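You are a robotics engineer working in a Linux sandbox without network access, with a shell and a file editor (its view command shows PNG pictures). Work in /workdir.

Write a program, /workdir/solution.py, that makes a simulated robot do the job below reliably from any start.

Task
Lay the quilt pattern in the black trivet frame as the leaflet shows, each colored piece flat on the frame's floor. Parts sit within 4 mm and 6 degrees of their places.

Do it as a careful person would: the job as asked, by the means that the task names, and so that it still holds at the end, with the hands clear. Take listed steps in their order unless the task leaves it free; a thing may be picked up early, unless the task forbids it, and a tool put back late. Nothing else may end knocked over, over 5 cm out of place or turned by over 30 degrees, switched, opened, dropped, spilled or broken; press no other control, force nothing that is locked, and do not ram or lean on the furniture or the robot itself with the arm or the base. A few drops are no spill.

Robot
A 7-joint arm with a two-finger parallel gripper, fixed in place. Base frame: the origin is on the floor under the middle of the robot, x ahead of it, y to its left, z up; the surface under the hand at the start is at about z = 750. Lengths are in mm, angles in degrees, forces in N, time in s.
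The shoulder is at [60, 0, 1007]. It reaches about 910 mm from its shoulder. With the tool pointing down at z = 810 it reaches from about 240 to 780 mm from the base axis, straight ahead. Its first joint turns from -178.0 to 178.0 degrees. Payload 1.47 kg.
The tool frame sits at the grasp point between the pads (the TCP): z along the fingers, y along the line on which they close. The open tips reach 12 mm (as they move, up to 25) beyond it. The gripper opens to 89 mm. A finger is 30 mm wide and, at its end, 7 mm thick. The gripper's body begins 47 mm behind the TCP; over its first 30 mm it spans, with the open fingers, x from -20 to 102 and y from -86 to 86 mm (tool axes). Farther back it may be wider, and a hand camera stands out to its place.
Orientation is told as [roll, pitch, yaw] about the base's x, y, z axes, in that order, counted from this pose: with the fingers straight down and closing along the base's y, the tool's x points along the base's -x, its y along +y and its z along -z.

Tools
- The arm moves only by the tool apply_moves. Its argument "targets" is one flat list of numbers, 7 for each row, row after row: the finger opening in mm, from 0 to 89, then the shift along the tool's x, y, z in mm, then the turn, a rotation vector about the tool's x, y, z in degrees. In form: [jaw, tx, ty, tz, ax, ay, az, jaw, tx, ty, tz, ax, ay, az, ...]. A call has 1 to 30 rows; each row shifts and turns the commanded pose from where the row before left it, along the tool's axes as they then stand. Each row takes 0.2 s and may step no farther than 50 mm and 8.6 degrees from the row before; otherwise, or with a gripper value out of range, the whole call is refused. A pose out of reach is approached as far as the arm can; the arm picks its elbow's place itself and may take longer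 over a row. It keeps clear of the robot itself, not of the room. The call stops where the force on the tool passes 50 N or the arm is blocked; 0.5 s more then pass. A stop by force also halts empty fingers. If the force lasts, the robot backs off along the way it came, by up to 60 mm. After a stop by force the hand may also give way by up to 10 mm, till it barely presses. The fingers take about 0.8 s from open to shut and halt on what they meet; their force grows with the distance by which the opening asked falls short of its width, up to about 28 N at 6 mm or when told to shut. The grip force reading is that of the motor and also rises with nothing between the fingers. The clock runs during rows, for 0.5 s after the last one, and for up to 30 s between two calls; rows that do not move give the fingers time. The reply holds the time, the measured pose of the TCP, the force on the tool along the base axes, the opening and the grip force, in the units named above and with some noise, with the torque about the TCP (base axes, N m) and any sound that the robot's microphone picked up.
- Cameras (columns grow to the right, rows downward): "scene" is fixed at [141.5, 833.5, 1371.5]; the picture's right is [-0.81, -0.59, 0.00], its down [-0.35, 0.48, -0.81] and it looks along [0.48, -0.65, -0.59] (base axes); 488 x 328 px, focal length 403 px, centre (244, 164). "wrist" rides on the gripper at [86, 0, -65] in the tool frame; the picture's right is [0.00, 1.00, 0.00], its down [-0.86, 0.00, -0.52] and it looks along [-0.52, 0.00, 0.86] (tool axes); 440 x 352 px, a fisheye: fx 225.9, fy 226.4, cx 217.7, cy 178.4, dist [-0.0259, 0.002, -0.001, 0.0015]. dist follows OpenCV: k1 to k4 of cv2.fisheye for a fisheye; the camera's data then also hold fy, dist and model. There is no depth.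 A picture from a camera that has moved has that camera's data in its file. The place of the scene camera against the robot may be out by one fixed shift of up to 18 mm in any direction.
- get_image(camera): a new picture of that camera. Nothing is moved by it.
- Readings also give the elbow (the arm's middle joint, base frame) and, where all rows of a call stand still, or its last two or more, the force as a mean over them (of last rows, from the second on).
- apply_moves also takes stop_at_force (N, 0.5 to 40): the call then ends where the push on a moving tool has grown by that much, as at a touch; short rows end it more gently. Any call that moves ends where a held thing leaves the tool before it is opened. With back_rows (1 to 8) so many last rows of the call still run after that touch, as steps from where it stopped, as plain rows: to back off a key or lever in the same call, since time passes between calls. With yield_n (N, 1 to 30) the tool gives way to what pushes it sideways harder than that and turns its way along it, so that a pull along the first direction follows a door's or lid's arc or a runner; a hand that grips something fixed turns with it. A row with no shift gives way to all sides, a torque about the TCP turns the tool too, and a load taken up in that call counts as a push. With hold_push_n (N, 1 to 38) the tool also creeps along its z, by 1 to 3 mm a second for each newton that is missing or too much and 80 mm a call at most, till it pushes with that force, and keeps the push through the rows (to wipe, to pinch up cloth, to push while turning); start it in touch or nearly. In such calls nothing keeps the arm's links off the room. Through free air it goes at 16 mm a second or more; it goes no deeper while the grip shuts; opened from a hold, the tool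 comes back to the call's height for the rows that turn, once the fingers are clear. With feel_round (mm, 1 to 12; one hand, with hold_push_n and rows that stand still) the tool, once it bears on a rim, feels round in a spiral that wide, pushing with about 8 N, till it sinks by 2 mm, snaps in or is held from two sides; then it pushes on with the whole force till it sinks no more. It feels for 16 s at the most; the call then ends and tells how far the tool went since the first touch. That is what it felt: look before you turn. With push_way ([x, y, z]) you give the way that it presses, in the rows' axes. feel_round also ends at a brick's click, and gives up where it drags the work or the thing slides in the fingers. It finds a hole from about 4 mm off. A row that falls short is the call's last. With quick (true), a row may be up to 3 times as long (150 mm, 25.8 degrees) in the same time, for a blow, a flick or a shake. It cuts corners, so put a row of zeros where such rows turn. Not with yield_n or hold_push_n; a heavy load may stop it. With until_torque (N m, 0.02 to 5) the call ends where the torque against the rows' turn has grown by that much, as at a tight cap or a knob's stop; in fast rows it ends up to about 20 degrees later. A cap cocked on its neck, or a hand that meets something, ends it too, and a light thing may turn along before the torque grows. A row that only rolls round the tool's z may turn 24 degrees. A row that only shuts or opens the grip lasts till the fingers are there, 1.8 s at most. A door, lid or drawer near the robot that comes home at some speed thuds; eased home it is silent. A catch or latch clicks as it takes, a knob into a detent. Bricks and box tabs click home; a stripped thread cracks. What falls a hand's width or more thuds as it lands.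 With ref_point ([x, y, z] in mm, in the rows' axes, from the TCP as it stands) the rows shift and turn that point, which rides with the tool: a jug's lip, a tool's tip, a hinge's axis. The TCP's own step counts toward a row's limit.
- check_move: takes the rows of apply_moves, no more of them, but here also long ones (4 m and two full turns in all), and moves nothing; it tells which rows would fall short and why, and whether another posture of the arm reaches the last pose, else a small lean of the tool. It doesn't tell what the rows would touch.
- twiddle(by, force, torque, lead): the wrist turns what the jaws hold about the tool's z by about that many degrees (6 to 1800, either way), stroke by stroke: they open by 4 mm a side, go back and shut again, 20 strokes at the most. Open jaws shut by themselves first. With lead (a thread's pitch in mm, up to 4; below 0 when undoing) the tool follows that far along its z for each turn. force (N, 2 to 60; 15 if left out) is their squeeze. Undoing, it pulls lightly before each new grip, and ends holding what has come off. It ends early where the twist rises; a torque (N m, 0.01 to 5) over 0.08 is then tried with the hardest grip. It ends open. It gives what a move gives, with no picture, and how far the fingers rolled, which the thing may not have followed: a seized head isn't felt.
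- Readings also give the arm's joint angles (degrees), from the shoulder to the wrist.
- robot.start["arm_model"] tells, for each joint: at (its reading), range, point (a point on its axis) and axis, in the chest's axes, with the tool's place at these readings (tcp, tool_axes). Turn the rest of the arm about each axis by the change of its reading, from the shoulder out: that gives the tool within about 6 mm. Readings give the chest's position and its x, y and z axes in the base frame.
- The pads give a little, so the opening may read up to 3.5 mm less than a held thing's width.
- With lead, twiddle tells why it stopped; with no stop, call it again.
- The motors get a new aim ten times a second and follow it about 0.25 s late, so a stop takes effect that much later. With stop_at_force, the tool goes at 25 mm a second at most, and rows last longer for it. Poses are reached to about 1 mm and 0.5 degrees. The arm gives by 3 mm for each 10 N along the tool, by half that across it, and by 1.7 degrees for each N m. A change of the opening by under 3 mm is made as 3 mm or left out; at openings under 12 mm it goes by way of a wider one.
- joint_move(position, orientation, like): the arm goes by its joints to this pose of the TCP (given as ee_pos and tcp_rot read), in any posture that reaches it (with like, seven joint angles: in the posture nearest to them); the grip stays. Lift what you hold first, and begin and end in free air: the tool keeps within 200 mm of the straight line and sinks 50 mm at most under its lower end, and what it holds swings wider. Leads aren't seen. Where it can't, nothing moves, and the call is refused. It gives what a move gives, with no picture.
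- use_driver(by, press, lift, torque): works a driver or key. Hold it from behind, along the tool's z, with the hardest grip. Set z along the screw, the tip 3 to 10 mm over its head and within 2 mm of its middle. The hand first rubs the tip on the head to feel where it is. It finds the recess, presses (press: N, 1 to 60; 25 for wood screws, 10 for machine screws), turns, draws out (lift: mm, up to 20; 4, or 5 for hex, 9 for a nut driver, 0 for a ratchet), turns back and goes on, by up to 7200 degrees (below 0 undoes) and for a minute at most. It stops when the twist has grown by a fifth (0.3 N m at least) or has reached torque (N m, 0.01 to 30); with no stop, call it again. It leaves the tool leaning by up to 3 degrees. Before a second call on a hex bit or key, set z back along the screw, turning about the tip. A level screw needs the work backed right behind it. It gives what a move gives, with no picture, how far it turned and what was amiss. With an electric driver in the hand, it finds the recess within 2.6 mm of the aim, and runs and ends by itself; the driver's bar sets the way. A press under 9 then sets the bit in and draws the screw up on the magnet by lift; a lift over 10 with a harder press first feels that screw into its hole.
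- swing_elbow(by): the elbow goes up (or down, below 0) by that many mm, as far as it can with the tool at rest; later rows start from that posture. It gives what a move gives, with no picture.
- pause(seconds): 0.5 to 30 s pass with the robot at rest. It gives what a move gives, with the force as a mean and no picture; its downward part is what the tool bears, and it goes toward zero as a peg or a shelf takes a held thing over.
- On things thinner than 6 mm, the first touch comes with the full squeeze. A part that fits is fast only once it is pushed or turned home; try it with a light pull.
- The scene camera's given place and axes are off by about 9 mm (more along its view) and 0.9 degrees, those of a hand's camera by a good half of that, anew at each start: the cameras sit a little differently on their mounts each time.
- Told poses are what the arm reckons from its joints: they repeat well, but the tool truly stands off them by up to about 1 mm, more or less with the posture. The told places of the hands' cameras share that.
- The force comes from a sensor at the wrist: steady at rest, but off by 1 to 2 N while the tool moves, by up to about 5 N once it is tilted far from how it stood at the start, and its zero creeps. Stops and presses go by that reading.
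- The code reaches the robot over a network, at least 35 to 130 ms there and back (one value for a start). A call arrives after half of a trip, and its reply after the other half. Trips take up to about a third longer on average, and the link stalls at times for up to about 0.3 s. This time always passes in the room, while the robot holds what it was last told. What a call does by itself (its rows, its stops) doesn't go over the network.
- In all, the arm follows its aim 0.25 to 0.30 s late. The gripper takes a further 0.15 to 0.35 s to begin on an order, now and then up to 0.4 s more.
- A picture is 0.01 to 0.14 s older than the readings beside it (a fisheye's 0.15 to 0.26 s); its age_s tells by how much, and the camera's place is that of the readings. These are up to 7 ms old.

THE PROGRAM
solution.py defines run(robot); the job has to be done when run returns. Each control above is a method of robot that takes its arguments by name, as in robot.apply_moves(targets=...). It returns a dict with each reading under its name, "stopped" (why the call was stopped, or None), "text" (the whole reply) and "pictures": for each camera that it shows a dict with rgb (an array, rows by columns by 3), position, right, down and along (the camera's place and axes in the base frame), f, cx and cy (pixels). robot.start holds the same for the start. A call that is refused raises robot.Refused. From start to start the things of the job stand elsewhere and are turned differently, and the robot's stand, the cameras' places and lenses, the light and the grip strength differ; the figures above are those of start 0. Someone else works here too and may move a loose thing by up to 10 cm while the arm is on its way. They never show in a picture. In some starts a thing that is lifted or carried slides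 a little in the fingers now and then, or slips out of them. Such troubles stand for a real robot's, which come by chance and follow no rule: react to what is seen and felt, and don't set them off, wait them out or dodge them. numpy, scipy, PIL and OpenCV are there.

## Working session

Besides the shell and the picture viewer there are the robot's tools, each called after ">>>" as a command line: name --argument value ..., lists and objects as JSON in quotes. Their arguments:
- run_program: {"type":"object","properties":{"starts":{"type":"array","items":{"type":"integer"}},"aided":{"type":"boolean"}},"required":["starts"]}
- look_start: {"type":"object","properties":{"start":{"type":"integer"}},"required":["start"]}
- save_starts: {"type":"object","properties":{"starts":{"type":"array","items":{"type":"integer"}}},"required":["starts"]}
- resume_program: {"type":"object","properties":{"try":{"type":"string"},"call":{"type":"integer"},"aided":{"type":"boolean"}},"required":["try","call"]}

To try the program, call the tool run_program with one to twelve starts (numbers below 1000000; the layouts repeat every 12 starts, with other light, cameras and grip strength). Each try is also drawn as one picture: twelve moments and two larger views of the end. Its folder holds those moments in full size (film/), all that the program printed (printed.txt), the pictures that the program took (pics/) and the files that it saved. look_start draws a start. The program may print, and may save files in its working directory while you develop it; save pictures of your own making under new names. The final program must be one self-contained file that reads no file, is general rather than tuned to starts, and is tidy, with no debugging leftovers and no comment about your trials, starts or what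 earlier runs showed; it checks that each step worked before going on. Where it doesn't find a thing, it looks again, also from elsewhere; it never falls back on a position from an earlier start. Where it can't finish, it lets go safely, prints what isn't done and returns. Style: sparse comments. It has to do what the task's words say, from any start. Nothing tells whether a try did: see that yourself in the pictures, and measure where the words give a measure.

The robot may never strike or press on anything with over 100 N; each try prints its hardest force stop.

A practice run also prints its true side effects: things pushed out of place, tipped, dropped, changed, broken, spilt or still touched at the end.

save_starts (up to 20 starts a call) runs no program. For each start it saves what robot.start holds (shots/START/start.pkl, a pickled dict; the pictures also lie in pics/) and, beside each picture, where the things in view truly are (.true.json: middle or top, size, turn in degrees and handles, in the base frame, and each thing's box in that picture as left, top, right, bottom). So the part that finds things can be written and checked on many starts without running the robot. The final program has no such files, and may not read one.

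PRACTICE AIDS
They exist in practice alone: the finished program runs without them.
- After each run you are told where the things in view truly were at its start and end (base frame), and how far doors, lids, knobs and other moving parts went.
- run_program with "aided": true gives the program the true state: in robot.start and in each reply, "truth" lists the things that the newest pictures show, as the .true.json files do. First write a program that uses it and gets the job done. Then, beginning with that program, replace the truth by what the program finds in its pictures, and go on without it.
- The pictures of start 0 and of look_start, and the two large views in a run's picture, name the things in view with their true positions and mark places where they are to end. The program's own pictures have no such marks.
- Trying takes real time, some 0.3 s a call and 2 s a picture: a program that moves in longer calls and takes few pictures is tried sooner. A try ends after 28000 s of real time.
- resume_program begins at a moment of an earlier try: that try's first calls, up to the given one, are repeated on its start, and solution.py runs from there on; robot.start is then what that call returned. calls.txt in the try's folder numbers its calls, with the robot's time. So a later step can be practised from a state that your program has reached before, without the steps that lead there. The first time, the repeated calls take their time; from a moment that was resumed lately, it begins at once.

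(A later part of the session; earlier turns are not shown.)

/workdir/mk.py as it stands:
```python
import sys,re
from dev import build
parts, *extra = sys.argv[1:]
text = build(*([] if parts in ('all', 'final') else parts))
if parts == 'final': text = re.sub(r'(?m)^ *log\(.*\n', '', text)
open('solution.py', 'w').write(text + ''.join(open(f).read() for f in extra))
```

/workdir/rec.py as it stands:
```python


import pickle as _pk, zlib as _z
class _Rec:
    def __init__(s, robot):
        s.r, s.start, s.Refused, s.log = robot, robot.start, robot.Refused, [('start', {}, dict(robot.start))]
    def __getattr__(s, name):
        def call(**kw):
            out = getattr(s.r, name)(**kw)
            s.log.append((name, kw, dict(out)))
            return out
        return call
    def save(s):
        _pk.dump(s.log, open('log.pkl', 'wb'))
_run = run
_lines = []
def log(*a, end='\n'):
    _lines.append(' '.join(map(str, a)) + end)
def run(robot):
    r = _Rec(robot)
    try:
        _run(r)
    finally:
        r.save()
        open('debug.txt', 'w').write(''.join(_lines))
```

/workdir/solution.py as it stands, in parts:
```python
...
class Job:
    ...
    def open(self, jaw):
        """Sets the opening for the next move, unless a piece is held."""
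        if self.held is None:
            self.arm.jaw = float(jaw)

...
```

```bash
cd /workdir && cat src/f_plan.py src/g_job.py
```

```text
DEEP, SHALLOW = 9.0, 5.5


def skin(box, step):
    """Points on a box's faces, at most `step` apart."""
    axes = [np.linspace(-h, h, int(np.ceil(2 * h / step)) + 1) for h in box.half]
    points = np.stack(np.meshgrid(*axes), -1).reshape(-1, 3)
    return box.world(points[(np.abs(points) > box.half - 1e-6).any(1)])


@functools.lru_cache(None)
def hand_points(jaw):
    """Points on the fingers, and on the rest of the hand and wrist."""
    boxes = hand_boxes(jaw) + [span((20, 104), (-32, 32), (-125, -47)), span((-50, 50), (-50, 50), (-290, -160))]
    return (np.vstack([skin(box, 4) for box in boxes[:2]] + [skin(box, 7.5) for box in boxes[2:4]]),
            np.vstack([skin(box, 11) for box in boxes[4:8]] + [skin(box, 18) for box in boxes[8:]]))


def gap(points, obstacles):
    """The least distance of the points from the table and the obstacles."""
    least, middle = points[:, 2].min() - TABLE, points.mean(0)
    extent = np.linalg.norm(points - middle, axis=1).max()
    for box in obstacles:
        if box.distance(middle) - extent < least:
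            least = min(least, box.distance(points).min())
    return float(least)


def apart(box, others):
    return all(other.distance(skin(box, 4)).min() > -4 for other in others if other.distance(box.c) < 90)


def room(pose, jaw, obstacles):
    """The free space round the hand; all but the fingers need 5 mm more."""
    p, R = pose
    ends, rest = hand_points(round(jaw))
    return min(gap(p + ends @ R.T, obstacles), gap(p + rest @ R.T, obstacles) - 5)


def backed(pose, by):
    return pose[0] - pose[1][:, 2] * by, pose[1]


def raised(pose, by):
    return pose[0] + Z * by, pose[1]


def holding(box, held):
    """The tool pose that puts a piece, which lies at `held` in the tool frame, where the box is."""
    R = box.R @ held.R.T
    return box.c - R @ held.c, R


def squared(held):
    """The same cuboid in the tool frame, with its x axis along the tool's and its z axis against the tool's."""
    R = held.R if abs(held.R[0, 0]) > abs(held.R[0, 1]) else held.R @ rz(90)
    x, z = R[:, 0] * np.sign(R[0, 0]), -R[:, 2] * np.sign(R[2, 2])
    return Box(held.c, np.stack([x, np.cross(z, x), z], 1), held.half)


class Grasp:
    """A true grasp takes the top edge of a piece's sides squarely, as laying it needs.

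    In a skew one the pads may stop on the piece's corners, at an opening of up to `widest`.
    """

    def __init__(self, pose, width, widest, jaw, true, aligned):
        self.pose, self.width, self.widest, self.jaw, self.true, self.aligned = pose, width, widest, jaw, true, aligned


def grasps(box, bite):
    """Ways to take a piece, the plainest first."""
    options = []
    for up, across in itertools.permutations(range(3), 2):
        top = box.R[:, up] * np.sign(box.R[2, up])
        along = 3 - up - across
        if top[2] < 0.55 or box.half[across] > 37:
            continue
        slack, spare = max(box.half[along] - 14, 0), np.clip(box.half[along] - 20, 0, 18)
        offsets = {0, -spare, spare, -slack, slack}
        for side, offset, pitch, roll, skew in itertools.product(
                (1, -1), offsets, (0, 15, -15, 28, -28, 40, -40), (0, 10, -10), (0, 15, -15, 30, -30)):
            aligned = pitch == roll == skew == 0
            true = aligned and up == 2 and box.half[across] == box.half[1] and abs(offset) <= spare
            cost = abs(offset) / 40 + abs(pitch) / 15 + abs(roll) / 6 + abs(skew) / 12 + 3 * (not true)
            y = box.R[:, across] * side
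            R = np.stack([np.cross(y, -top), y, -top], 1)
            cost += (across == 0) * 0.8 + 3 * (1 - top[2]) - 0.3 * R[:, 0] @ unit(box.c - SHOULDER)
            point = box.c + box.R[:, along] * offset + top * box.half[up]
            deepest = bite if true else DEEP if up == 2 else SHALLOW
            depths = [d for d in (DEEP, 7, SHALLOW) if d <= deepest] if aligned else (DEEP, 7)
            options.append((cost, R, point, top, 2 * box.half[[across, along]], (pitch, roll, skew), depths, true))
    for _, R, point, top, (width, length), (pitch, roll, skew), depths, true in sorted(options, key=lambda o: o[0]):
        R = R @ rz(skew) @ turn(X * roll) @ turn(Y * pitch)
        edge = np.array([-12 * np.sign(pitch), 0, tip_length(width) + 1 - np.cos(np.radians(pitch))])
        need = width + min(length, 30) * abs(np.sin(np.radians(skew))) * 1.2
        for depth, play in itertools.product(depths, (14, 7)):
            pose = (point - top * depth - R @ edge, R)
            if not (reachable(*pose) and reachable(*backed(pose, 45))):
                break
            yield Grasp(pose, width, min(need, width + 9), min(need + play, 89), true, pitch == roll == skew == 0)


def plan_grasp(box, bite, obstacles, skip=0):
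    """The plainest free grasp after skipping some, or the last one if there are fewer."""
    def free(grasp):
        jaws = (grasp.jaw, (grasp.jaw + grasp.width) / 2 + 1, grasp.width + 2)
        return (grasp.pose[1][2, 0] > -0.45
                and all(room(grasp.pose, jaw, obstacles) > 1 for jaw in jaws)
                and room(backed(grasp.pose, 25), grasp.jaw, obstacles) > 1)

    return [None, *itertools.islice(filter(free, grasps(box, bite)), skip + 1)][-1]


def squeezed(box, pose):
    """Where a piece lies in the tool frame once the pads have squared it."""
    held = box.seen_from(*pose)
    k = int(np.abs(held.R[1]).argmax())
    y = held.R[:, k] * np.sign(held.R[1, k])
    fix = turn(unit(np.cross(y, Y)) * angle_between(y, Y))
    bite = Z * tip_length(0)
    return Box((bite + fix @ (held.c - bite)) * [1, 0, 1], fix @ held.R, held.half)


def free_spots(near, obstacles):
    """Bare places on the table within easy reach, the best first."""
    spots = np.array([polar(r, a, TABLE + 4) for r in range(300, 561, 20) for a in range(-48, 61, 3)])
    spots = spots[spots[:, 0] > 330]
    space = np.min([box.distance(spots) for box in obstacles] + [np.full(len(spots), 115.0)], 0)
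    return spots[np.argsort(np.linalg.norm(spots - near, axis=1) / 40 - space)]


def plan_set_down(held, near, obstacles, jaw, roll_over, most):
    """A tool pose that sets the held piece on the table as flat as a lean of at most so many degrees allows."""
    k = 2 if roll_over else int(np.abs(held.R[2]).argmax())
    for spot in free_spots(near, obstacles)[:60:4]:
        for spin, sign in itertools.product((180, 135, 225, 90, 270), (1, -1)):
            face = held.R[:, k] * sign
            tilt = angle_between(face, Z)
            if tilt > 105:
                continue
            R = posed(spot, 0, spin)[1] @ turn(unit(np.cross(face, Z)) * min(tilt, most))
            box = held.carried(np.zeros(3), R)
            pose = (np.array([*spot[:2], TABLE + box.rise]) - box.c, R)
            points = skin(held.carried(*pose), 8) + Z * 5
            if (reachable(*pose) and not wrist_straight(*pose) and R[2, 0] > -0.45
                    and room(raised(pose, 3), jaw, obstacles) > 1
                    and gap(points, [b.grown(15) for b in obstacles]) > 0):
                return pose
    return None


def plan_press(box, way, obstacles):
    """A pose of the shut fingers on top of a piece, from which they can drag it along `way`.

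    They press on its middle if they can, and on its nearest corner at the end of the arm's reach.
    """
    nearest = np.sign(box.local(SHOULDER)) * (box.half - 4)
    for share, spare in ((0, 6), (0.6, 6), (1, 6), (1, 3), (1, 0.5)):
        above = box.world(nearest * share) + Z * 100
        top = above - Z * box.entry(above, -Z)
        pitches = (0, 12, -12) if box.half[0] > 17 else (12, -12)
        turns = [posed(top, 0, spin)[1] @ turn(Y * pitch) for spin in spins(top, box.yaw) for pitch in pitches]
        for R in turns + [posed(top, outward)[1] for outward in (15, 28, 38, 46, 52, 57, 61)]:
            tips = hand_points(0)[0] @ R.T
            pose = (top - tips[tips[:, 2] < tips[:, 2].min() + 0.5].mean(0), R)
            if all(reachable(p, R, spare) and room((p + Z * 4, R), 0, obstacles) > 1
                   for p in (pose[0], pose[0] + way, backed(pose, 25)[0])):
                return pose
    return None


def plan_push(box, way, obstacles):
    """A pose of the shut fingers beside a piece, from which their back can push it along `way`."""
    point = box.c - way * (box.half[1] + 11) + Z * (box.rise - SHALLOW + tip_length(0))
    pose = posed(point, 0, spins(point, heading(way) + 90)[0])
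    return pose if reachable(*pose) and room(pose, 0, obstacles) > 1 else None


def plan_shove(box, obstacles):
    """A drag after which a piece can be grasped, or else one that brings it into the clear and nearer the robot."""
    higher = [o for o in obstacles if o.c[2] + o.rise > box.c[2] - box.rise + 3]
    points, inward = skin(box.grown(-1), 5), unit((SHOULDER - box.c) * [1, 1, 0])

    def space(way):
        return min([o.distance(points + way).min() for o in higher] + [22])

    def passable(way):
        return min(space(way * t) for t in np.linspace(0.1, 1, 10)) >= min(space(0), 2) - 1.5

    def worth(way):
        return space(way) + way @ inward * (0.6 if radius(box.c) > 620 else 0.02)

    ways = [rz(box.yaw + angle) @ X * length for angle in range(0, 360, 15) for length in (12, 24, 45)]
    ways = [way for way in sorted(filter(passable, ways), key=worth, reverse=True) if plan_press(box, way, obstacles)]
    freeing = (way for way in ways[:20] if plan_grasp(box.carried(way, np.eye(3)), DEEP, obstacles))
    return next(itertools.chain(freeing, ways), np.zeros(3))


CARRY = TABLE + 80

# Offset from the frame, then the tool's spin, pitch and roll.
CALIBRATION_VIEWS = [
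    ((-45, 55, 95), 180, 0, 0), ((-20, 0, 80), 180, 0, 25), ((-10, 0, 85), 105, 0, 0), ((0, 30, 85), 90, 32, 0),
    ((10, 0, 100), 35, 20, 0), ((-45, -55, 95), 180, 0, 0), ((-20, 0, 80), 180, 0, -25), ((-10, 0, 85), 255, 0, 0),
    ((0, -30, 85), 270, 32, 0), ((0, 0, 120), 325, 0, 0),
]


class Job:
    def __init__(self, robot):
        self.arm, self.pieces = Arm(robot), pattern()
        self.frame, self.boards, self.leaflet = None, [], []
        self.piece = self.held = None
        self.tops = []

    def boxes(self, *but):
        return [p.box for p in self.pieces if p.box is not None and p not in but]

    def obstacles(self, *but):
        frame = frame_parts(self.frame) if self.frame else []
        return self.boards + self.leaflet + frame + self.boxes(*but)

    def in_frame(self, point):
        return self.frame is not None and np.abs(self.frame.local(point)[:2]).max() < INNER + 2

    def clear(self, waypoints):
        obstacles, load = self.obstacles(), skin(self.held, 12) if self.held else None
        for a, b in zip(waypoints, waypoints[1:]):
            for p, R in between(a, b, 30):
                if reach_left(p, R) < 1 or radius(p) < 250 or room((p, R), self.arm.jaw, obstacles) < 6:
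                    return False
                if self.held and gap(p + load @ R.T, obstacles) < 6:
                    return False
        return True

    def travel(self, goal, rest=2):
        """Goes from free air to free air, by way of higher and nearer poses if the straight line isn't clear."""
        def drawn_in(pose, most, z):
            p = polar(min(radius(pose[0]), most), azimuth(pose[0]), max(pose[0][2], z))
            return p, pose[1]

        start = self.arm.aim
        routes = [[goal]] + [[drawn_in(start, most, z), drawn_in(goal, most, z), goal]
                             for most, z in ((900, CARRY + 10), (620, CARRY + 10), (520, CARRY + 50))]
        route = next((r for r in routes if self.clear([start] + r)), routes[-1])
        return self.arm.go(*route, rest=rest)

    def open(self, jaw):
        """Sets the opening for the next move, unless a piece is held."""
        if self.held is None:
            self.arm.jaw = float(jaw)

    def look_from(self, pose):
        self.travel(pose)
        return self.arm.look()

    def views(self, point, yaw, height, apart):
        """Two poses that see a point from either side of a line through it, leaning out if it is far."""
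        obstacles, base = self.obstacles(), np.array([*point[:2], TABLE + height])
        options = [(0, spin, 30) for spin in spins(point, yaw) + [180]]
        options += [(28, 180, back) for back in range(50, 300, 15)]
        for outward, spin, back in options:
            R = posed(base, outward, spin)[1]
            poses = [(base - unit(R[:, 0] * [1, 1, 0]) * back + R[:, 1] * side, R) for side in (-apart, apart)]
            if all(reachable(*pose) and room(pose, self.arm.jaw, obstacles) > 10 for pose in poses):
                return sorted(poses, key=lambda pose: norm(pose[0] - self.arm.aim[0]))
        return [posed(polar(330, azimuth(point) + side, base[2])) for side in (-8, 8)]

    def look_at(self, point, yaw, height=85, apart=42):
        self.open(30)
        return [self.look_from(pose) for pose in self.views(point, yaw, height, apart)]

    def sweep(self, shift=0.0):
        self.open(89)
        far = [(590, 28, angle) for angle in (-30, -12, 6, 24, 42)]
        near = [(470, 0, angle) for angle in (46, 26, 6, -14, -34)]
        return [self.look_from(posed(polar(r + shift, angle + shift / 5, TABLE + 205), outward))
                for r, outward, angle in far + near]

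    def tidy_posture(self):
        """The arm's own choice of posture creeps; this brings the elbow back up."""
        joints = self.arm.reading["joint angles"]
        if abs(joints[2]) > 50 or abs(joints[4]) > 70:
            pose = posed(polar(430, azimuth(self.arm.aim[0]), TABLE + 230))
            self.travel(pose)
            log('  posture', joints)
            self.arm.unfold(pose)

    def place_frame(self, frame):
        """Takes a new pose of the frame, along with what lies in it."""
        old = self.frame or frame_at(frame.c, -90)
        frame = frame_at(frame.c, old.yaw + wrap(frame.yaw - old.yaw, 90))
        for piece in self.pieces:
            if piece.box is not None and self.in_frame(piece.box.c):
                piece.box = piece.box.seen_from(old.c, old.R).carried(frame.c, frame.R)
        self.frame = frame

    def calibrate(self):
        """Finds the camera's mount from views of the empty frame; False if the frame moved meanwhile."""
        self.arm.camera.error = np.zeros(6)
        shots = [self.look_from(posed(self.frame.c + [-20, 0, 150]))]
        self.place_frame(spot_frame(shots, self.frame.c[:2], (130, 130)))
        for offset, spin, pitch, roll in CALIBRATION_VIEWS:
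            p, R = posed(self.frame.c + offset, 0, spin)
            pose = (p, R @ turn(Y * pitch) @ turn(X * roll))
            if reachable(*pose) and room(pose, self.arm.jaw, self.obstacles()) > 15:
                shots.append(self.look_from(pose))
        frame, share = fit_frame(self.frame, shots, calibrate=True, reaches=(20, 14, 8, 5, 2.5, 2, 1.5, 1.5))
        self.place_frame(frame)
        fits = [fit_frame(frame, [shot]) for shot in shots]
        log('calibrated', share, self.arm.camera.error.round(2), self.frame.c.round(1), round(self.frame.yaw, 1), 'own %.2f %.1f' % (min(f[1] for f in fits), max(norm(f[0].c - frame.c) for f in fits)))
< truncated lines 315-481 >
...gth(self.arm.width))[2]

    def let_go(self, jaw):
        self.piece.box = upright(self.held.carried(*self.arm.pose))
        self.piece = self.held = None
        self.arm.grip(jaw, rest=2)
        self.arm.go(backed(self.arm.aim, 18), step=6)

    def set_down(self, roll_over=False):
        """Puts the piece on a bare part of the table, to be taken again."""
        arm, jaw = self.arm, 2 * np.abs(self.held.R[1]) @ self.held.half + (4 if roll_over else 8)
        near = (arm.aim[0] + self.frame.c) / 2
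        options = [(roll_over, 48), (False, 48), (False, 24), (False, 0)]
        pose = next(filter(None, (plan_set_down(self.held, near, obstacles, jaw, *option)
                                  for obstacles in (self.obstacles(), []) for option in options)))
        self.travel(raised(pose, 40), rest=0)
        if self.still_held():
            arm.go(raised(pose, 14), step=12)
            arm.go(raised(pose, -8), step=2, stop_at_force=3)
            log('  set down', roll_over, pose[0].round(), (arm.pose[0] - pose[0]).round(1), arm.reading['contact_force'], arm.reading['joint angles'])
            arm.shift(Z * 1.2)
            self.let_go(jaw)
            arm.go(raised(backed(arm.aim, 20), 25), step=20)

    def goal(self, piece):
        """The piece's place, turned so that the camera is on the side away from the robot."""
        home = piece.home(self.frame)
        turns = (0, 90, 180, 270) if piece.half[0] == piece.half[1] else (0, 180)
        boxes = [Box(home.c, home.R @ rz(a), home.half) for a in turns]
        return min(boxes, key=lambda box: abs(attitude(*holding(box, self.held))[1] - 180))

    def hover(self, piece, height, strict):
        """Holds the piece over its place and checks on the frame and on the grip."""
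        found = False
        for _ in range(4):
            before = self.goal(piece)
            self.travel(raised(holding(before, self.held), height))
            if not self.still_held():
                return False
            shot = self.arm.look()
            firm = (self.see_held(shot) or not strict) and self.held_well()
            if self.track_frame([shot]) or found:
                if norm(self.goal(piece).c - before.c) < 12:
                    return firm
            else:
                found = self.find_frame()
                if not (found and self.still_held()):
                    return False
        return False

    def slide_in(self, piece, attempt):
        """Beside its place, one end goes in first and is slid home; then the other is lowered. False if it caught."""
        arm, goal, length = self.arm, self.goal(piece), piece.half[0]
        last = self.pieces[self.pieces.index(piece) - 1].home(self.frame)
        end = (1 if goal.local(last.c)[0] > 0 else -1) * (-1) ** attempt
        forward, aside = goal.R[:, 0] * end, -18 * piece.outward(self.frame)

        def barrier(point):
            return RIM - FLOOR if np.abs(self.frame.local(point)[:2]).max() > INNER - 2 else THICK

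        low, high = barrier(goal.c + forward * length), barrier(goal.c - forward * length)
        pitch = max(np.degrees(np.arctan((high - low + 8) / (2 * length))), 1.0)
        pivot = np.array([end * length, 0, 3 - THICK / 2])

        def pose(along, z, tilt):
            R = goal.R @ turn(Y * end * tilt)
            middle = goal.world(pivot) + aside + forward * along + Z * z - R @ pivot
            return holding(Box(middle, R, goal.half), self.held)

        above, inside = pose(-2.5, THICK + 4, pitch), pose(-2.5, low - 3.3, pitch)
        arm.go(above, step=6)
        arm.correct(above, within=0.7)
        zero = arm.force
        if not (arm.go(inside, step=2.5, stop_at_force=4) and arm.correct(inside, stop_at_force=4)):
            log('  CAUGHT going in', (arm.pose[0] - inside[0]).round(1))
            return False
        shift, twist = arm.aim[0] - inside[0], arm.aim[1] @ inside[1].T

        def move(along, z, tilt, force=12):
            p, R = pose(along, z, tilt)
            return arm.go((p + shift, twist @ R), step=2.2, stop_at_force=force)

        for along in np.arange(1.2, 6, 0.8):
            move(along, low - 3.3, pitch)
            push = (zero - arm.force) @ forward
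            if push > 2.2:
                break
        along -= push / 5
        if move(along, min(low - 3.3, high - 4), 0):
            move(along - 0.5, -2, 0, force=5)
            log('  slid', round(along, 1), round(push, 1), ((arm.pose[0] - pose(0, 0, 0)[0]) @ np.array([forward, aside / 18, Z]).T).round(1), arm.force)
            if (arm.pose[0] - pose(0, 0, 0)[0])[2] < 2.5:
                return arm.shift(Z * 0.3)
        log('  CAUGHT lowering')
        arm.shift(-1.5 * forward)
        return False

    def lower_in(self, piece, attempt):
        """The last pieces have play to spare: they go straight down until the fingers meet the quilt."""
        arm, goal = self.arm, self.goal(piece)
        p, R = holding(goal, self.held)
        p = p - 2.5 * piece.outward(self.frame) + goal.R @ rz(110 * attempt) @ X * (1.3 if attempt else 0)
        above = raised((p, R), THICK + 3)
        arm.go(above, step=6)
        arm.correct(above)
        arm.shift(-Z * (THICK + 5 - self.bite()), step=2, stop_at_force=7)
        log('  lowered', (goal.R.T @ (arm.pose[0] - p - Z * self.bite())).round(1), arm.force, 'CAUGHT' * int((arm.pose[0] - p)[2] >= self.bite() + 2.5))
        return (arm.pose[0] - p)[2] < self.bite() + 2.5 and arm.shift(Z * 1.2)

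    def lay(self, piece, tried):
        """Puts the held piece into the frame, or back on the table if it won't go."""
        self.held, insert = squared(self.held), self.slide_in if piece.roomy else self.lower_in
        for attempt in range(tried, tried + (1 if piece.roomy else 3)):
            if not all(self.hover(piece, height, tried < 2) for height in (55, 24)):
                break
            if insert(piece, attempt) and self.still_held():
                self.let_go(2 * piece.half[1] + 5)
                piece.box = Box([*piece.box.c[:2], TABLE + FLOOR + THICK / 2], rz(piece.box.yaw), piece.half)
                return True
            self.arm.shift(Z * 30, step=6)
            if not self.still_held():
                break
        if self.held:
            self.set_down()
        return False

    def poise(self, pose, height):
        """Brings the shut fingers to rest over a pose."""
        self.open(0)
        if norm(self.arm.aim[0] - pose[0]) > 35:
            self.travel(backed(pose, 30))
        self.arm.go(raised(pose, height), step=8, rest=3)
        self.arm.correct(raised(pose, height), within=0.7)

    def push(self, piece, way, distance):
        """Pushes the piece along with the back of the shut fingers, if they fit in beside it."""
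        arm, pose = self.arm, plan_push(piece.box, way, self.obstacles())
        if pose is None:
            return
        self.poise(pose, SHALLOW + 5)
        if arm.shift(-Z * (SHALLOW + 5), step=3, stop_at_force=4):
            start = arm.pose[0]
            arm.shift(way * (distance + 5.5), step=3, stop_at_force=6)
            gone = np.clip((arm.pose[0] - start) @ way - 4, 0, max(distance, 0))
            log('  push %.1f of %.1f' % ((arm.pose[0] - pose[0]) @ way - 4, distance), (start - pose[0]).round(1), arm.reading['contact_force'], arm.reading['stopped'] and 'STOP')
            piece.box = piece.box.carried(way * gone, np.eye(3))
            arm.shift(-way * 3.5, step=4)
        arm.shift(Z * (SHALLOW + 8), step=7)

    def drag(self, piece, way, force=4.0):
        """Presses the shut fingers on the piece and draws it along; gives the height that they end at."""
        arm, pose = self.arm, plan_press(piece.box, way, self.obstacles(piece))
        if pose is None:
            log('  NO PRESS')
            return np.inf
        self.poise(pose, 7)
        zero, top = arm.force[2], np.inf
        if not arm.shift(-Z * 12, step=1.5, stop_at_force=3):
            for _ in range(4):
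                lack = force - (arm.force[2] - zero)
                if lack < 0.8 or not arm.shift(-Z * min(lack / 3, 1.3)):
                    break
            log('  press', (arm.pose[0] - pose[0]).round(1), arm.force, 'way', way.round(1), end='')
            if way.any():
                arm.shift(way, step=3, stop_at_force=14)
            log(' ->', (arm.pose[0] - pose[0] - way).round(1), arm.force)
            top = arm.pose[0][2] + (hand_points(0)[0] @ arm.pose[1][2]).min()
        arm.shift(Z * 6, step=3)
        arm.go(raised(backed(arm.aim, 22), 8), step=15)
        return top

    def stands_proud(self, top):
        """Whether a piece's top, as felt, lies above those of the pieces laid so far."""
        return top > (np.median(self.tops) + 0.9 if self.tops else TABLE + FLOOR + THICK + 1.8)

    def in_slot(self, piece):
        home, box = piece.home(self.frame), piece.box
        along, across, up = np.abs(home.local(box.c))
        return along < 7 and across < 30 and up < 9 and box.tilt < 35 \
            and abs(wrap(box.yaw - home.yaw, 90 if piece.half[0] == piece.half[1] else 180)) < 12

    def seat(self, piece, tolerance):
        """Moves a piece that lies in its slot home against its neighbour, and checks it by touch and sight."""
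        home, outward = piece.home(self.frame), piece.outward(self.frame)
        if piece.proud:
            way = (home.c - piece.box.c + 3 * unit(piece.box.R[:, 2] * [1, 1, 0])) * [1, 1, 0]
        else:
            if outward.any():
                self.push(piece, outward, (home.c - piece.box.c) @ outward)
            way = outward * ((home.c - piece.box.c) @ outward + 4)
        top = self.drag(piece, way)
        piece.box, piece.proud = home, self.stands_proud(top)
        shots = self.look_at(home.c, home.yaw, 80, 32)
        if self.track_frame(shots):
            home = piece.home(self.frame)
            piece.score, piece.box = self.fit_in_slot(piece, shots, self.obstacles(piece))
            miss, twist = (home.c - piece.box.c) * [1, 1, 0], wrap(piece.box.yaw - home.yaw, 180)
            opening = miss @ outward + abs(np.radians(twist)) * piece.half[0]
            piece.laid = piece.score > 1.25 and not piece.proud and opening < tolerance and norm(miss) < 3.2
            self.tops += [top] * int(piece.laid)
            log('  laid', piece, piece.laid, 'score %.2f along %.1f across %.1f twist %.1f open %.1f top %.1f' % (piece.score, miss @ home.R[:, 0], miss @ outward, twist, opening, top - TABLE - FLOOR - THICK), 't', self.arm.reading['clock'])

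    def lies_flat(self, piece, play=0.0):
        """Presses on a laid piece, harder if it stands proud."""
        return any(not self.stands_proud(self.drag(piece, np.zeros(3), force) - play) for force in (4, 12))

    def fetch(self, piece, misses):
        """Lifts a piece and gives the grasp; where there is none, or they keep failing, moves it into the clear."""
        obstacles = self.obstacles(piece)
        grasp = plan_grasp(piece.box, DEEP if piece.roomy else SHALLOW, obstacles, misses % 3 * 5)
        if grasp is None or misses % 4 == 3:
            log('SHOVE', piece)
            self.drag(piece, plan_shove(piece.box, obstacles))
            return None
        return grasp if self.pick(piece, grasp) else None

    def do(self, piece):
        """Lays a piece; after a hitch, feels whether that has tipped one of those laid just before it."""
        around, misses, nudges, tried = None, 0, 0, 0
        for _ in range(14):
            self.tidy_posture()
            if not self.locate(piece, around):
                break
            if around is None or norm(piece.box.c - around) > 8:
                misses = 0
            around = piece.box.c
            if self.in_slot(piece) and nudges < 2:
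                nudges += 1
                self.seat(piece, 1.2 + 0.6 * nudges)
            else:
                grasp, misses = self.fetch(piece, misses), misses + 1
                if grasp:
                    if not grasp.true:
                        self.set_down(grasp.aligned)
                    elif self.lay(piece, tried):
                        self.seat(piece, 1.2)
                    around, misses, nudges, tried = self.arm.pose[0], 0, 0, tried + grasp.true
            if piece.laid:
                break
        if piece.roomy and (tried > 1 or nudges):
            for other in self.pieces[:self.pieces.index(piece)][-4:]:
                other.laid = self.lies_flat(other, play=1.0)
                log('  FEEL', other, other.laid)

    def take_out(self, piece):
        """Puts a piece that lies in the frame back on the table."""
        piece.laid, around = False, None
        log('TAKE OUT', piece)
        for misses in range(7):
            if not (self.locate(piece, around) and self.in_frame(piece.box.c)):
                break
            around = piece.box.c
            if self.fetch(piece, misses):
                self.set_down()
                break

    def lay_all(self):
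        """Lays the pieces in order; before a tipped one is laid anew, those after it come out."""
        for _ in range(len(self.pieces) + 12):
            left = list(itertools.dropwhile(lambda piece: piece.laid, self.pieces))
            if not left:
                return True
            for piece in reversed(left[1:]):
                if piece.box and self.in_frame(piece.box.c):
                    self.take_out(piece)
            self.do(left[0])
            if left[0] is next((piece for piece in self.pieces if not piece.laid), None):
                break
        return False

    def check_quilt(self):
        """Presses each piece down once more, since later ones may have tipped it, and looks at the whole."""
        for piece in self.pieces:
            piece.box = piece.home(self.frame)
        for piece in reversed(self.pieces):
            piece.laid = self.lies_flat(piece)
        shots = self.look_at(self.frame.c, azimuth(self.frame.c), 140, 45)
        if self.track_frame(shots) or self.find_frame():
            for piece in self.pieces:
                filled = overlap(piece.home(self.frame), piece.colour, shots, self.obstacles(piece))[0]
                log('  check', piece, piece.laid, '%.2f' % filled)
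                piece.laid = piece.laid and filled > 0.4

    def withdraw(self):
        if self.held:
            self.set_down()
        self.open(60)
        self.travel(posed(polar(400, azimuth(self.arm.aim[0]), TABLE + 230)))


def run(robot):
    job = Job(robot)
    try:
        if job.study() and job.lay_all():
            job.check_quilt()
    except robot.Refused as refusal:
        print("A move was refused:", refusal)
    job.withdraw()
    missing = [str(piece) for piece in job.pieces if not piece.laid]
    print("Not laid: " + ", ".join(missing) if missing else "The quilt is laid.")
```

```bash
cd /workdir && sed -n 112,290p src/g_job.py
```

```text
        frame, share = fit_frame(self.frame, shots, calibrate=True, reaches=(20, 14, 8, 5, 2.5, 2, 1.5, 1.5))
        self.place_frame(frame)
        fits = [fit_frame(frame, [shot]) for shot in shots]
        log('calibrated', share, self.arm.camera.error.round(2), self.frame.c.round(1), round(self.frame.yaw, 1), 'own %.2f %.1f' % (min(f[1] for f in fits), max(norm(f[0].c - frame.c) for f in fits)))
        return share > 0.6 or all(met > 0.6 and norm(own.c - frame.c) < 3 for own, met in fits)

    def study(self):
        """Finds the frame, the leaflet, the boards and the pieces."""
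        self.arm.unfold(posed(polar(430, 0, 1000)))
        for attempt in range(4):
            shots = self.sweep(-15 * attempt)
            self.leaflet = find_leaflet(shots)
            self.place_frame(spot_frame(shots, TABLE_MIDDLE, (280, 480), self.leaflet))
            if self.calibrate() or self.calibrate():
                self.take_stock(shots)
                return True
        return False

    def take_stock(self, shots, wanted=None):
        self.leaflet = find_leaflet(shots) or self.leaflet
        self.boards = find_boards(shots)
        self.refresh(shots, TABLE_MIDDLE, TABLE_EXTENT, wanted)

    def track_frame(self, shots):
        """Follows the frame in these pictures, also if it has been moved."""
        laid = [p for p in self.pieces if p.laid]
        others = self.boxes(*laid) + [self.held.carried(s.p, s.R) for s in shots if self.held]
        frame, share = fit_frame(self.frame, shots, laid, others)
        if share < 0.7:
            guess = spot_frame(shots, self.frame.c[:2], (130, 130))
            guess = frame_at(guess.c, self.frame.yaw + wrap(guess.yaw - self.frame.yaw, 90))
            frame, share = max((frame, share), fit_frame(guess, shots, laid, others), key=lambda fit: fit[1])
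        log('  frame %.2f' % share, (frame.c - self.frame.c)[:2].round(1), round(frame.yaw - self.frame.yaw, 2), end='')
        if share > 0.55:
            self.place_frame(frame)
        return share > 0.55

    def find_frame(self):
        """Looks for the frame from higher up, then all over the table."""
        if self.track_frame(self.look_at(self.frame.c, azimuth(self.frame.c), 170, 50)):
            return True
        self.place_frame(spot_frame(self.sweep(), TABLE_MIDDLE, (280, 480), self.leaflet))
        return self.track_frame(self.look_at(self.frame.c, azimuth(self.frame.c), 130, 50))

    def refresh(self, shots, middle, extent, wanted=None):
        """Looks anew for the wanted piece, for lost ones and for those whose poses the pictures deny."""
        def stale(piece):
            if piece.box is None or piece is wanted:
                return True
            near = closest(shots, piece.box, 2)
            return len(near) > 1 and overlap(piece.box, piece.colour, near, self.obstacles(piece))[0] < 0.4

        loose = [p for p in self.pieces if not p.laid and p is not self.piece]
        for colour in dict.fromkeys(p.colour for p in loose if stale(p)):
            group = [p for p in loose if p.colour == colour and (stale(p) or len(closest(shots, p.box, 3)) > 2)]
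            self.assign(group, shots, middle, extent, wanted)

    def assign(self, group, shots, middle, extent, wanted):
        """Gives pieces of one colour the poses that together explain the pictures best."""
        colour, others = group[0].colour, self.obstacles(*group)
        fixed = [p.box for p in self.pieces if p.box and p not in group and (p.laid or p.colour == colour)]
        hiding = self.leaflet + [p.box.grown(2.5) for p in self.pieces if p.box in fixed and p.colour == colour]
        found = sightings(group, shots, middle, extent, hiding, others, wanted)
        for piece in group:
            near = closest(shots, piece.box, 4) if piece.box else []
            if len(near) > 1:
                found.append((piece, *judge(piece.box, colour, near, others), near))
        near = closest(shots, wanted.home(self.frame), 4) if wanted in group else []
        if len(near) > 1:
            found.append((wanted, *self.fit_in_slot(wanted, near, others), near))
        options = {piece: [(1.05, None, 0, [])] for piece in group}
        for piece, score, box, near in found:
            if apart(box, fixed):
                options[piece].append((score - 0.4 * doubt(box, colour, near, hiding, others), box, score, near))
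        choices = [choice for choice in itertools.product(*options.values())
                   if all(apart(a[1], [b[1]]) for a, b in itertools.combinations(choice, 2) if a[1] and b[1])]
        for piece, (worth, box, score, near) in zip(group, max(choices, key=lambda c: sum(o[0] for o in c))):
            if box:
                levels = (FLOOR, FLOOR + THICK) if self.in_frame(box.c) else (0, 8)
                better, box = settled(score, box, colour, near, others, np.add(levels, TABLE))
                worth += better - score
            piece.score, piece.box = worth, box
            log('   see', piece, '%.2f' % worth, box and (box.c.round(1), round(box.yaw), round(box.tilt)), [round(float(o[0]), 2) for o in options[piece][1:]])

    def fit_in_slot(self, piece, shots, others):
        """The slot fixes the piece's lengthwise place, which like-coloured neighbours would blur."""
        return levelled(piece.home(self.frame), piece.colour, shots, others, TABLE + FLOOR, lengthwise=0.05)

    def locate(self, piece, around):
        """Looks at a piece from close by, searching further afield if it isn't there."""
        for attempt in range(6):
            if piece.box is None and around is None:
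                shots = self.sweep(10 - 10 * attempt)
                self.track_frame(closest(shots, self.frame, 2) or shots)
                self.take_stock(shots, piece)
                if piece.box is None:
                    continue
            known = piece.box is not None
            middle = piece.box.c if known else around
            if known:
                shots = self.look_at(middle, piece.box.yaw + 35 * attempt, 85 + 9 * attempt, 42 - 4 * attempt)
            else:
                shots = self.look_at(middle, azimuth(middle), 170, 50)
            if self.frame.distance(middle) < 60:
                self.track_frame(shots)
            self.refresh(shots, middle[:2], (190, 190), piece)
            around = None
            if known and piece.box and norm(piece.box.c - middle) < 35 and piece.score > 1.45 - 0.12 * attempt:
                return True
        return False

    def pick(self, piece, grasp):
        """Takes the piece and lifts it; False if that failed."""
        arm = self.arm
        self.open(grasp.jaw)
        if not self.travel(backed(grasp.pose, 36)):
            return False
        filled, stray = overlap(piece.box, piece.colour, [arm.look()], self.obstacles(piece))
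        log('pick', piece, 'true', grasp.true, grasp.aligned, 'lean', attitude(*grasp.pose)[0].round(), round(attitude(*grasp.pose)[1]), 'jaw', round(grasp.jaw), 'fill %.2f %.2f' % (filled, stray))
        if filled < 0.7 or stray > 0.3:
            return False
        if not (arm.go(backed(grasp.pose, 17), step=12) and arm.go(grasp.pose, step=3.5, stop_at_force=5)
                and arm.correct(grasp.pose, stop_at_force=5)):
            log('  blocked', (arm.pose[0] - grasp.pose[0]).round(1), arm.reading['stopped'])
            arm.go(backed(arm.aim, 40), step=15)
            return False
        taken, pose = arm.pinch(grasp.width, grasp.widest), arm.pose
        askew = grasp.widest > grasp.width and arm.width > grasp.width + 1
        held = piece.box.seen_from(*pose) if askew else squeezed(piece.box, pose)
        log('  width', arm.width, taken or 'MISSED', arm.reading['grip_force'], 'err', (pose[0] - grasp.pose[0]).round(1), arm.reading['contact_force'], 'held', held.c.round(1))
        if not taken:
            arm.grip(max(grasp.jaw, arm.width + 6))
            arm.go(backed(arm.aim, 40), step=15)
            return False
        self.piece, self.held, piece.box, piece.proud = piece, held, None, False
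        low = held.carried(*pose)
        lift = CARRY - 40 - min(low.c[2] - low.rise, pose[0][2] - 35)
        arm.go(raised(arm.aim, 8), step=4)
        up = raised(arm.aim, max(lift - 8, 10))
        arm.go(up if reachable(*up, spare=1) else backed(arm.aim, 45), step=15)
        return self.still_held()

    def still_held(self):
        if self.arm.reading["stopped"]:
            self.arm.follow([], rest=2)
        if not self.arm.squeezing:
            log('  LOST at', self.arm.pose[0].round(), self.arm.reading['clock'])
            self.piece = self.held = None
        return self.held is not None

    def see_held(self, shot):
        """Measures how the piece lies between the pads; False if it isn't seen about where it was taken."""
        colour, expected = self.piece.colour, self.held.carried(shot.p, shot.R)
        box, edges = fit_box(expected, colour, [shot], [], (4, 0.5, 1, 0.5, 1.5, 0.5), (2.5, 2, 1.5))
        log('  held %.2f %.2f' % (edges, overlap(box, colour, [shot], [])[0]), box.offset_from(expected).round(1))
        if edges < 0.45 or overlap(box, colour, [shot], [])[0] < 0.25:
            return False
        self.held = squared(box.seen_from(shot.p, shot.R))
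        return True

    def held_well(self):
        """Whether the grip leaves the fingers room when the piece goes in."""
        if self.piece.roomy:
            fits = self.bite() < THICK - 1 and abs(self.held.c[0]) < self.held.half[0] - 17
        else:
            fits = self.bite() < 7.5
        return fits and self.held.tilt < 5

    def bite(self):
        """How far the finger ends reach down the held piece's sides."""
        return THICK / 2 - self.held.local(Z * tip_length(self.arm.width))[2]

    def let_go(self, jaw):
        self.piece.box = upright(self.held.carried(*self.arm.pose))
        self.piece = self.held = None
        self.arm.grip(jaw, rest=2)
        self.arm.go(backed(self.arm.aim, 18), step=6)

    def set_down(self, roll_over=False):
```

```bash
cd /workdir && cat t41.py t38.py; cp -r src src_v12; ls v | head -50
```

```text
from dev import *
import sys,time
src,seed,count=sys.argv[1],int(sys.argv[2]),int(sys.argv[3])
exec(''.join(open(f).read() for f in sorted(glob.glob(f'/workdir/{src}/*.py'))))
rng=np.random.default_rng(seed); S=[pickle.load(open(f,'rb')) for f in sorted(glob.glob('v/s1*.pkl'))]
n=total=0; t0=time.time()
while n<count:
    lay=rng.integers(12); boards,leaf,(fc,fy),boxes=S[lay]; k=rng.integers(17)
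    if boxes[k] is None: continue
    boards=[Box(*b) for b in boards]; leaf=[Box(*b) for b in leaf]; frame=frame_at(fc,fy); P=pattern()
    obs=boards+leaf+frame_parts(frame)+[Box(*b) for b in boxes[k+1:] if b]+[p.home(frame) for p in P[:k]]
    old=Box(*boxes[k]); c=old.c+rz(rng.uniform(0,360))@X*rng.uniform(50,100); R=rz(old.yaw+rng.uniform(-10,10))
    if any(b.distance(np.r_[c[:2],TABLE+4])<=0 for b in boards): c[2]=TABLE+8+6.6
    else: c[2]=TABLE+6.6
    box=Box(c,R,P[k].half)
    if min(o.distance(skin(box,4)).min() for o in obs)<-0.3 or c[0]<330: continue
    total+=1
    if radius(c)<700: continue
    n+=1; steps=[]; b=box
    for it in range(8):
        if plan_grasp(b,DEEP,obs,0): break
        way=plan_shove(b,obs)
        if plan_press(b,way,obs) is None: steps.append('nopress'); break
        steps.append(round(norm(way))); b=b.carried(way,np.eye(3))
    else: steps.append('stuck')
    if steps and isinstance(steps[-1],str) or len(steps)>2: print(124+lay,P[k],c.round(),round(radius(c)),round(box.yaw),steps,flush=True)
print(src,'far',n,'of',total,'%.0fs'%(time.time()-t0))
from dev import *
import sys,time
exec(build())
for f in ('v/f134.pkl','v/f124.pkl'):
  S=pickle.load(open(f,'rb'))
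  for name,roomy,misses,b,obs in S:
    if not name.startswith('teal 40'): continue
    box=Box(*b); obstacles=[Box(*o) for o in obs]
    t=time.time(); G=[]
    for skip in (0,1,5,10):
        g=plan_grasp(box,DEEP,obstacles,skip)
        if g is None: break
        G.append((attitude(*g.pose)[0][:2].round().tolist(),round(g.width),round(g.jaw),round(2*np.abs(box.R.T@g.pose[1][:,1])@box.half,1)))
    print(f[3:6],misses,box.c.round(),round(box.yaw),round(box.tilt),G,plan_shove(box,obstacles).round(),'%.1fs'%(time.time()-t))
  print([(o.c.round().tolist(),o.half.round().tolist(),round(o.yaw)) for o in obstacles if o.half.max()>90])
a.png
a.txt
b.png
b.txt
f124.pkl
f134.pkl
h
hi_015_start0.pkl
s0.png
s124.pkl
s125.pkl
s126.pkl
s127.pkl
s128.pkl
s129.pkl
s130.pkl
s131.pkl
s132.pkl
s133.pkl
s134.pkl
s135.pkl
sc.png
w0.png
wr.png
```

```bash
cd /workdir && python3 t38.py 2>&1 | head -60; python3 mk.py all rec.py && python3 -c "import ast;ast.parse(open('solution.py').read())" && echo ok
```

```text
134 0 [808. 332. 756.] 113 0 [] [ 7. 10.  0.] 0.9s
134 1 [813. 341. 756.] 113 0 [([-11.0, -38.0], 40, 59, np.float64(42.8)), ([-11.0, -38.0], 40, 52, np.float64(42.8)), ([-21.0, -34.0], 40, 57, np.float64(42.6)), ([-21.0, -34.0], 40, 57, np.float64(42.6))] [ 1. 12.  0.] 1.7s
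134 2 [813. 341. 756.] 113 0 [([-12.0, -38.0], 40, 59, np.float64(42.8)), ([-12.0, -38.0], 40, 52, np.float64(42.8)), ([-21.0, -34.0], 40, 57, np.float64(42.6)), ([-21.0, -34.0], 40, 57, np.float64(42.6))] [ 2. 12.  0.] 1.7s
134 3 [802. 329. 756.] 113 0 [] [9. 7. 0.] 1.0s
134 4 [812. 333. 756.] 113 0 [] [ 4. 11.  0.] 1.0s
134 5 [815. 344. 756.] 113 0 [([-11.0, -38.0], 40, 59, np.float64(42.8)), ([-11.0, -38.0], 40, 52, np.float64(42.8)), ([-21.0, -34.0], 40, 57, np.float64(42.6)), ([-21.0, -34.0], 40, 57, np.float64(42.6))] [ -7. -10.   0.] 1.4s
134 6 [810. 333. 756.] 113 0 [] [ 4. 11.  0.] 1.0s
134 7 [813. 344. 756.] 113 0 [([-12.0, -38.0], 40, 59, np.float64(42.8)), ([-12.0, -38.0], 40, 52, np.float64(42.8)), ([-21.0, -34.0], 40, 57, np.float64(42.6)), ([-21.0, -34.0], 40, 57, np.float64(42.6))] [ -7. -10.   0.] 1.6s
134 8 [812. 332. 759.] 113 3 [] [ 4. 11.  0.] 0.9s
134 9 [815. 343. 756.] 113 0 [([-11.0, -38.0], 40, 59, np.float64(42.8)), ([-11.0, -38.0], 40, 52, np.float64(42.8)), ([-21.0, -34.0], 40, 57, np.float64(42.6)), ([-21.0, -34.0], 40, 57, np.float64(42.6))] [-9. -7.  0.] 1.8s
134 10 [815. 343. 756.] 113 0 [([-11.0, -38.0], 40, 59, np.float64(42.8)), ([-11.0, -38.0], 40, 52, np.float64(42.8)), ([-21.0, -34.0], 40, 57, np.float64(42.6)), ([-21.0, -34.0], 40, 57, np.float64(42.6))] [-9. -7.  0.] 1.9s
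134 11 [815. 343. 756.] 113 0 [([-11.0, -38.0], 40, 59, np.float64(42.8)), ([-11.0, -38.0], 40, 52, np.float64(42.8)), ([-21.0, -34.0], 40, 57, np.float64(42.6)), ([-21.0, -34.0], 40, 57, np.float64(42.6))] [-9. -7.  0.] 1.9s
134 12 [810. 332. 756.] 114 0 [] [ 4. 11.  0.] 0.9s
134 13 [814. 343. 756.] 114 0 [([-11.0, -38.0], 40, 59, np.float64(42.8)), ([-11.0, -38.0], 40, 52, np.float64(42.8)), ([-21.0, -34.0], 40, 57, np.float64(42.6)), ([-21.0, -34.0], 40, 57, np.float64(42.6))] [-9. -7.  0.] 1.8s
[([658.0, -214.0, 754.0], [127.0, 126.0, 4.0], 88), ([654.0, 331.0, 754.0], [126.0, 125.0, 4.0], 90), ([915.0, 69.0, 895.0], [229.0, 182.0, 22.0], -88)]
124 0 [655. 528. 761.] 123 12 [([-15.0, -23.0], 40, 54, np.float64(40.0)), ([-15.0, -23.0], 40, 47, np.float64(40.0)), ([-16.0, -35.0], 40, 47, np.float64(40.0)), ([-5.0, -24.0], 40, 54, np.float64(41.6))] [-40.  20.   0.] 0.7s
124 1 [698. 571. 756.] 131 0 [([-1.0, -40.0], 40, 54, np.float64(40.0)), ([-1.0, -40.0], 40, 47, np.float64(40.0)), ([10.0, -39.0], 40, 52, np.float64(42.8)), ([10.0, -39.0], 40, 52, np.float64(42.8))] [-44.  -8.   0.] 0.9s
124 2 [697. 571. 756.] 131 0 [([-0.0, -40.0], 40, 54, np.float64(40.0)), ([-0.0, -40.0], 40, 47, np.float64(40.0)), ([-11.0, -39.0], 40, 52, np.float64(42.8)), ([10.0, -39.0], 40, 59, np.float64(42.8))] [-44.  -9.   0.] 0.9s
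124 3 [697. 571. 756.] 132 0 [([-0.0, -40.0], 40, 54, np.float64(40.0)), ([-0.0, -40.0], 40, 47, np.float64(40.0)), ([-11.0, -39.0], 40, 52, np.float64(42.8)), ([10.0, -39.0], 40, 59, np.float64(42.8))] [-44.  -9.   0.] 0.9s
124 4 [688. 576. 756.] 132 0 [([-1.0, -40.0], 40, 54, np.float64(40.0)), ([-1.0, -40.0], 40, 47, np.float64(40.0)), ([-11.0, -38.0], 40, 52, np.float64(42.8)), ([10.0, -39.0], 40, 59, np.float64(42.8))] [-44.  -9.   0.] 0.9s
124 5 [688. 576. 756.] 132 0 [([-1.0, -40.0], 40, 54, np.float64(40.0)), ([-1.0, -40.0], 40, 47, np.float64(40.0)), ([-11.0, -38.0], 40, 52, np.float64(42.8)), ([10.0, -39.0], 40, 59, np.float64(42.8))] [-40. -20.   0.] 0.9s
124 6 [688. 577. 756.] 132 0 [([-0.0, -40.0], 40, 54, np.float64(40.0)), ([-0.0, -40.0], 40, 47, np.float64(40.0)), ([-11.0, -38.0], 40, 52, np.float64(42.8)), ([10.0, -39.0], 40, 59, np.float64(42.8))] [-40. -20.   0.] 0.9s
124 0 [341. 313. 756.] 93 0 [([-0.0, 0.0], 16, 30, np.float64(16.0)), ([-0.0, 0.0], 16, 23, np.float64(16.0)), ([-0.0, 0.0], 16, 23, np.float64(16.0)), ([-0.0, 0.0], 16, 30, np.float64(16.0))] [-30. -33.   0.] 0.8s
[([574.0, 378.0, 754.0], [126.0, 125.0, 4.0], 98), ([608.0, -169.0, 754.0], [126.0, 126.0, 4.0], 98), ([876.0, 114.0, 894.0], [222.0, 182.0, 22.0], -90)]
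ok
```

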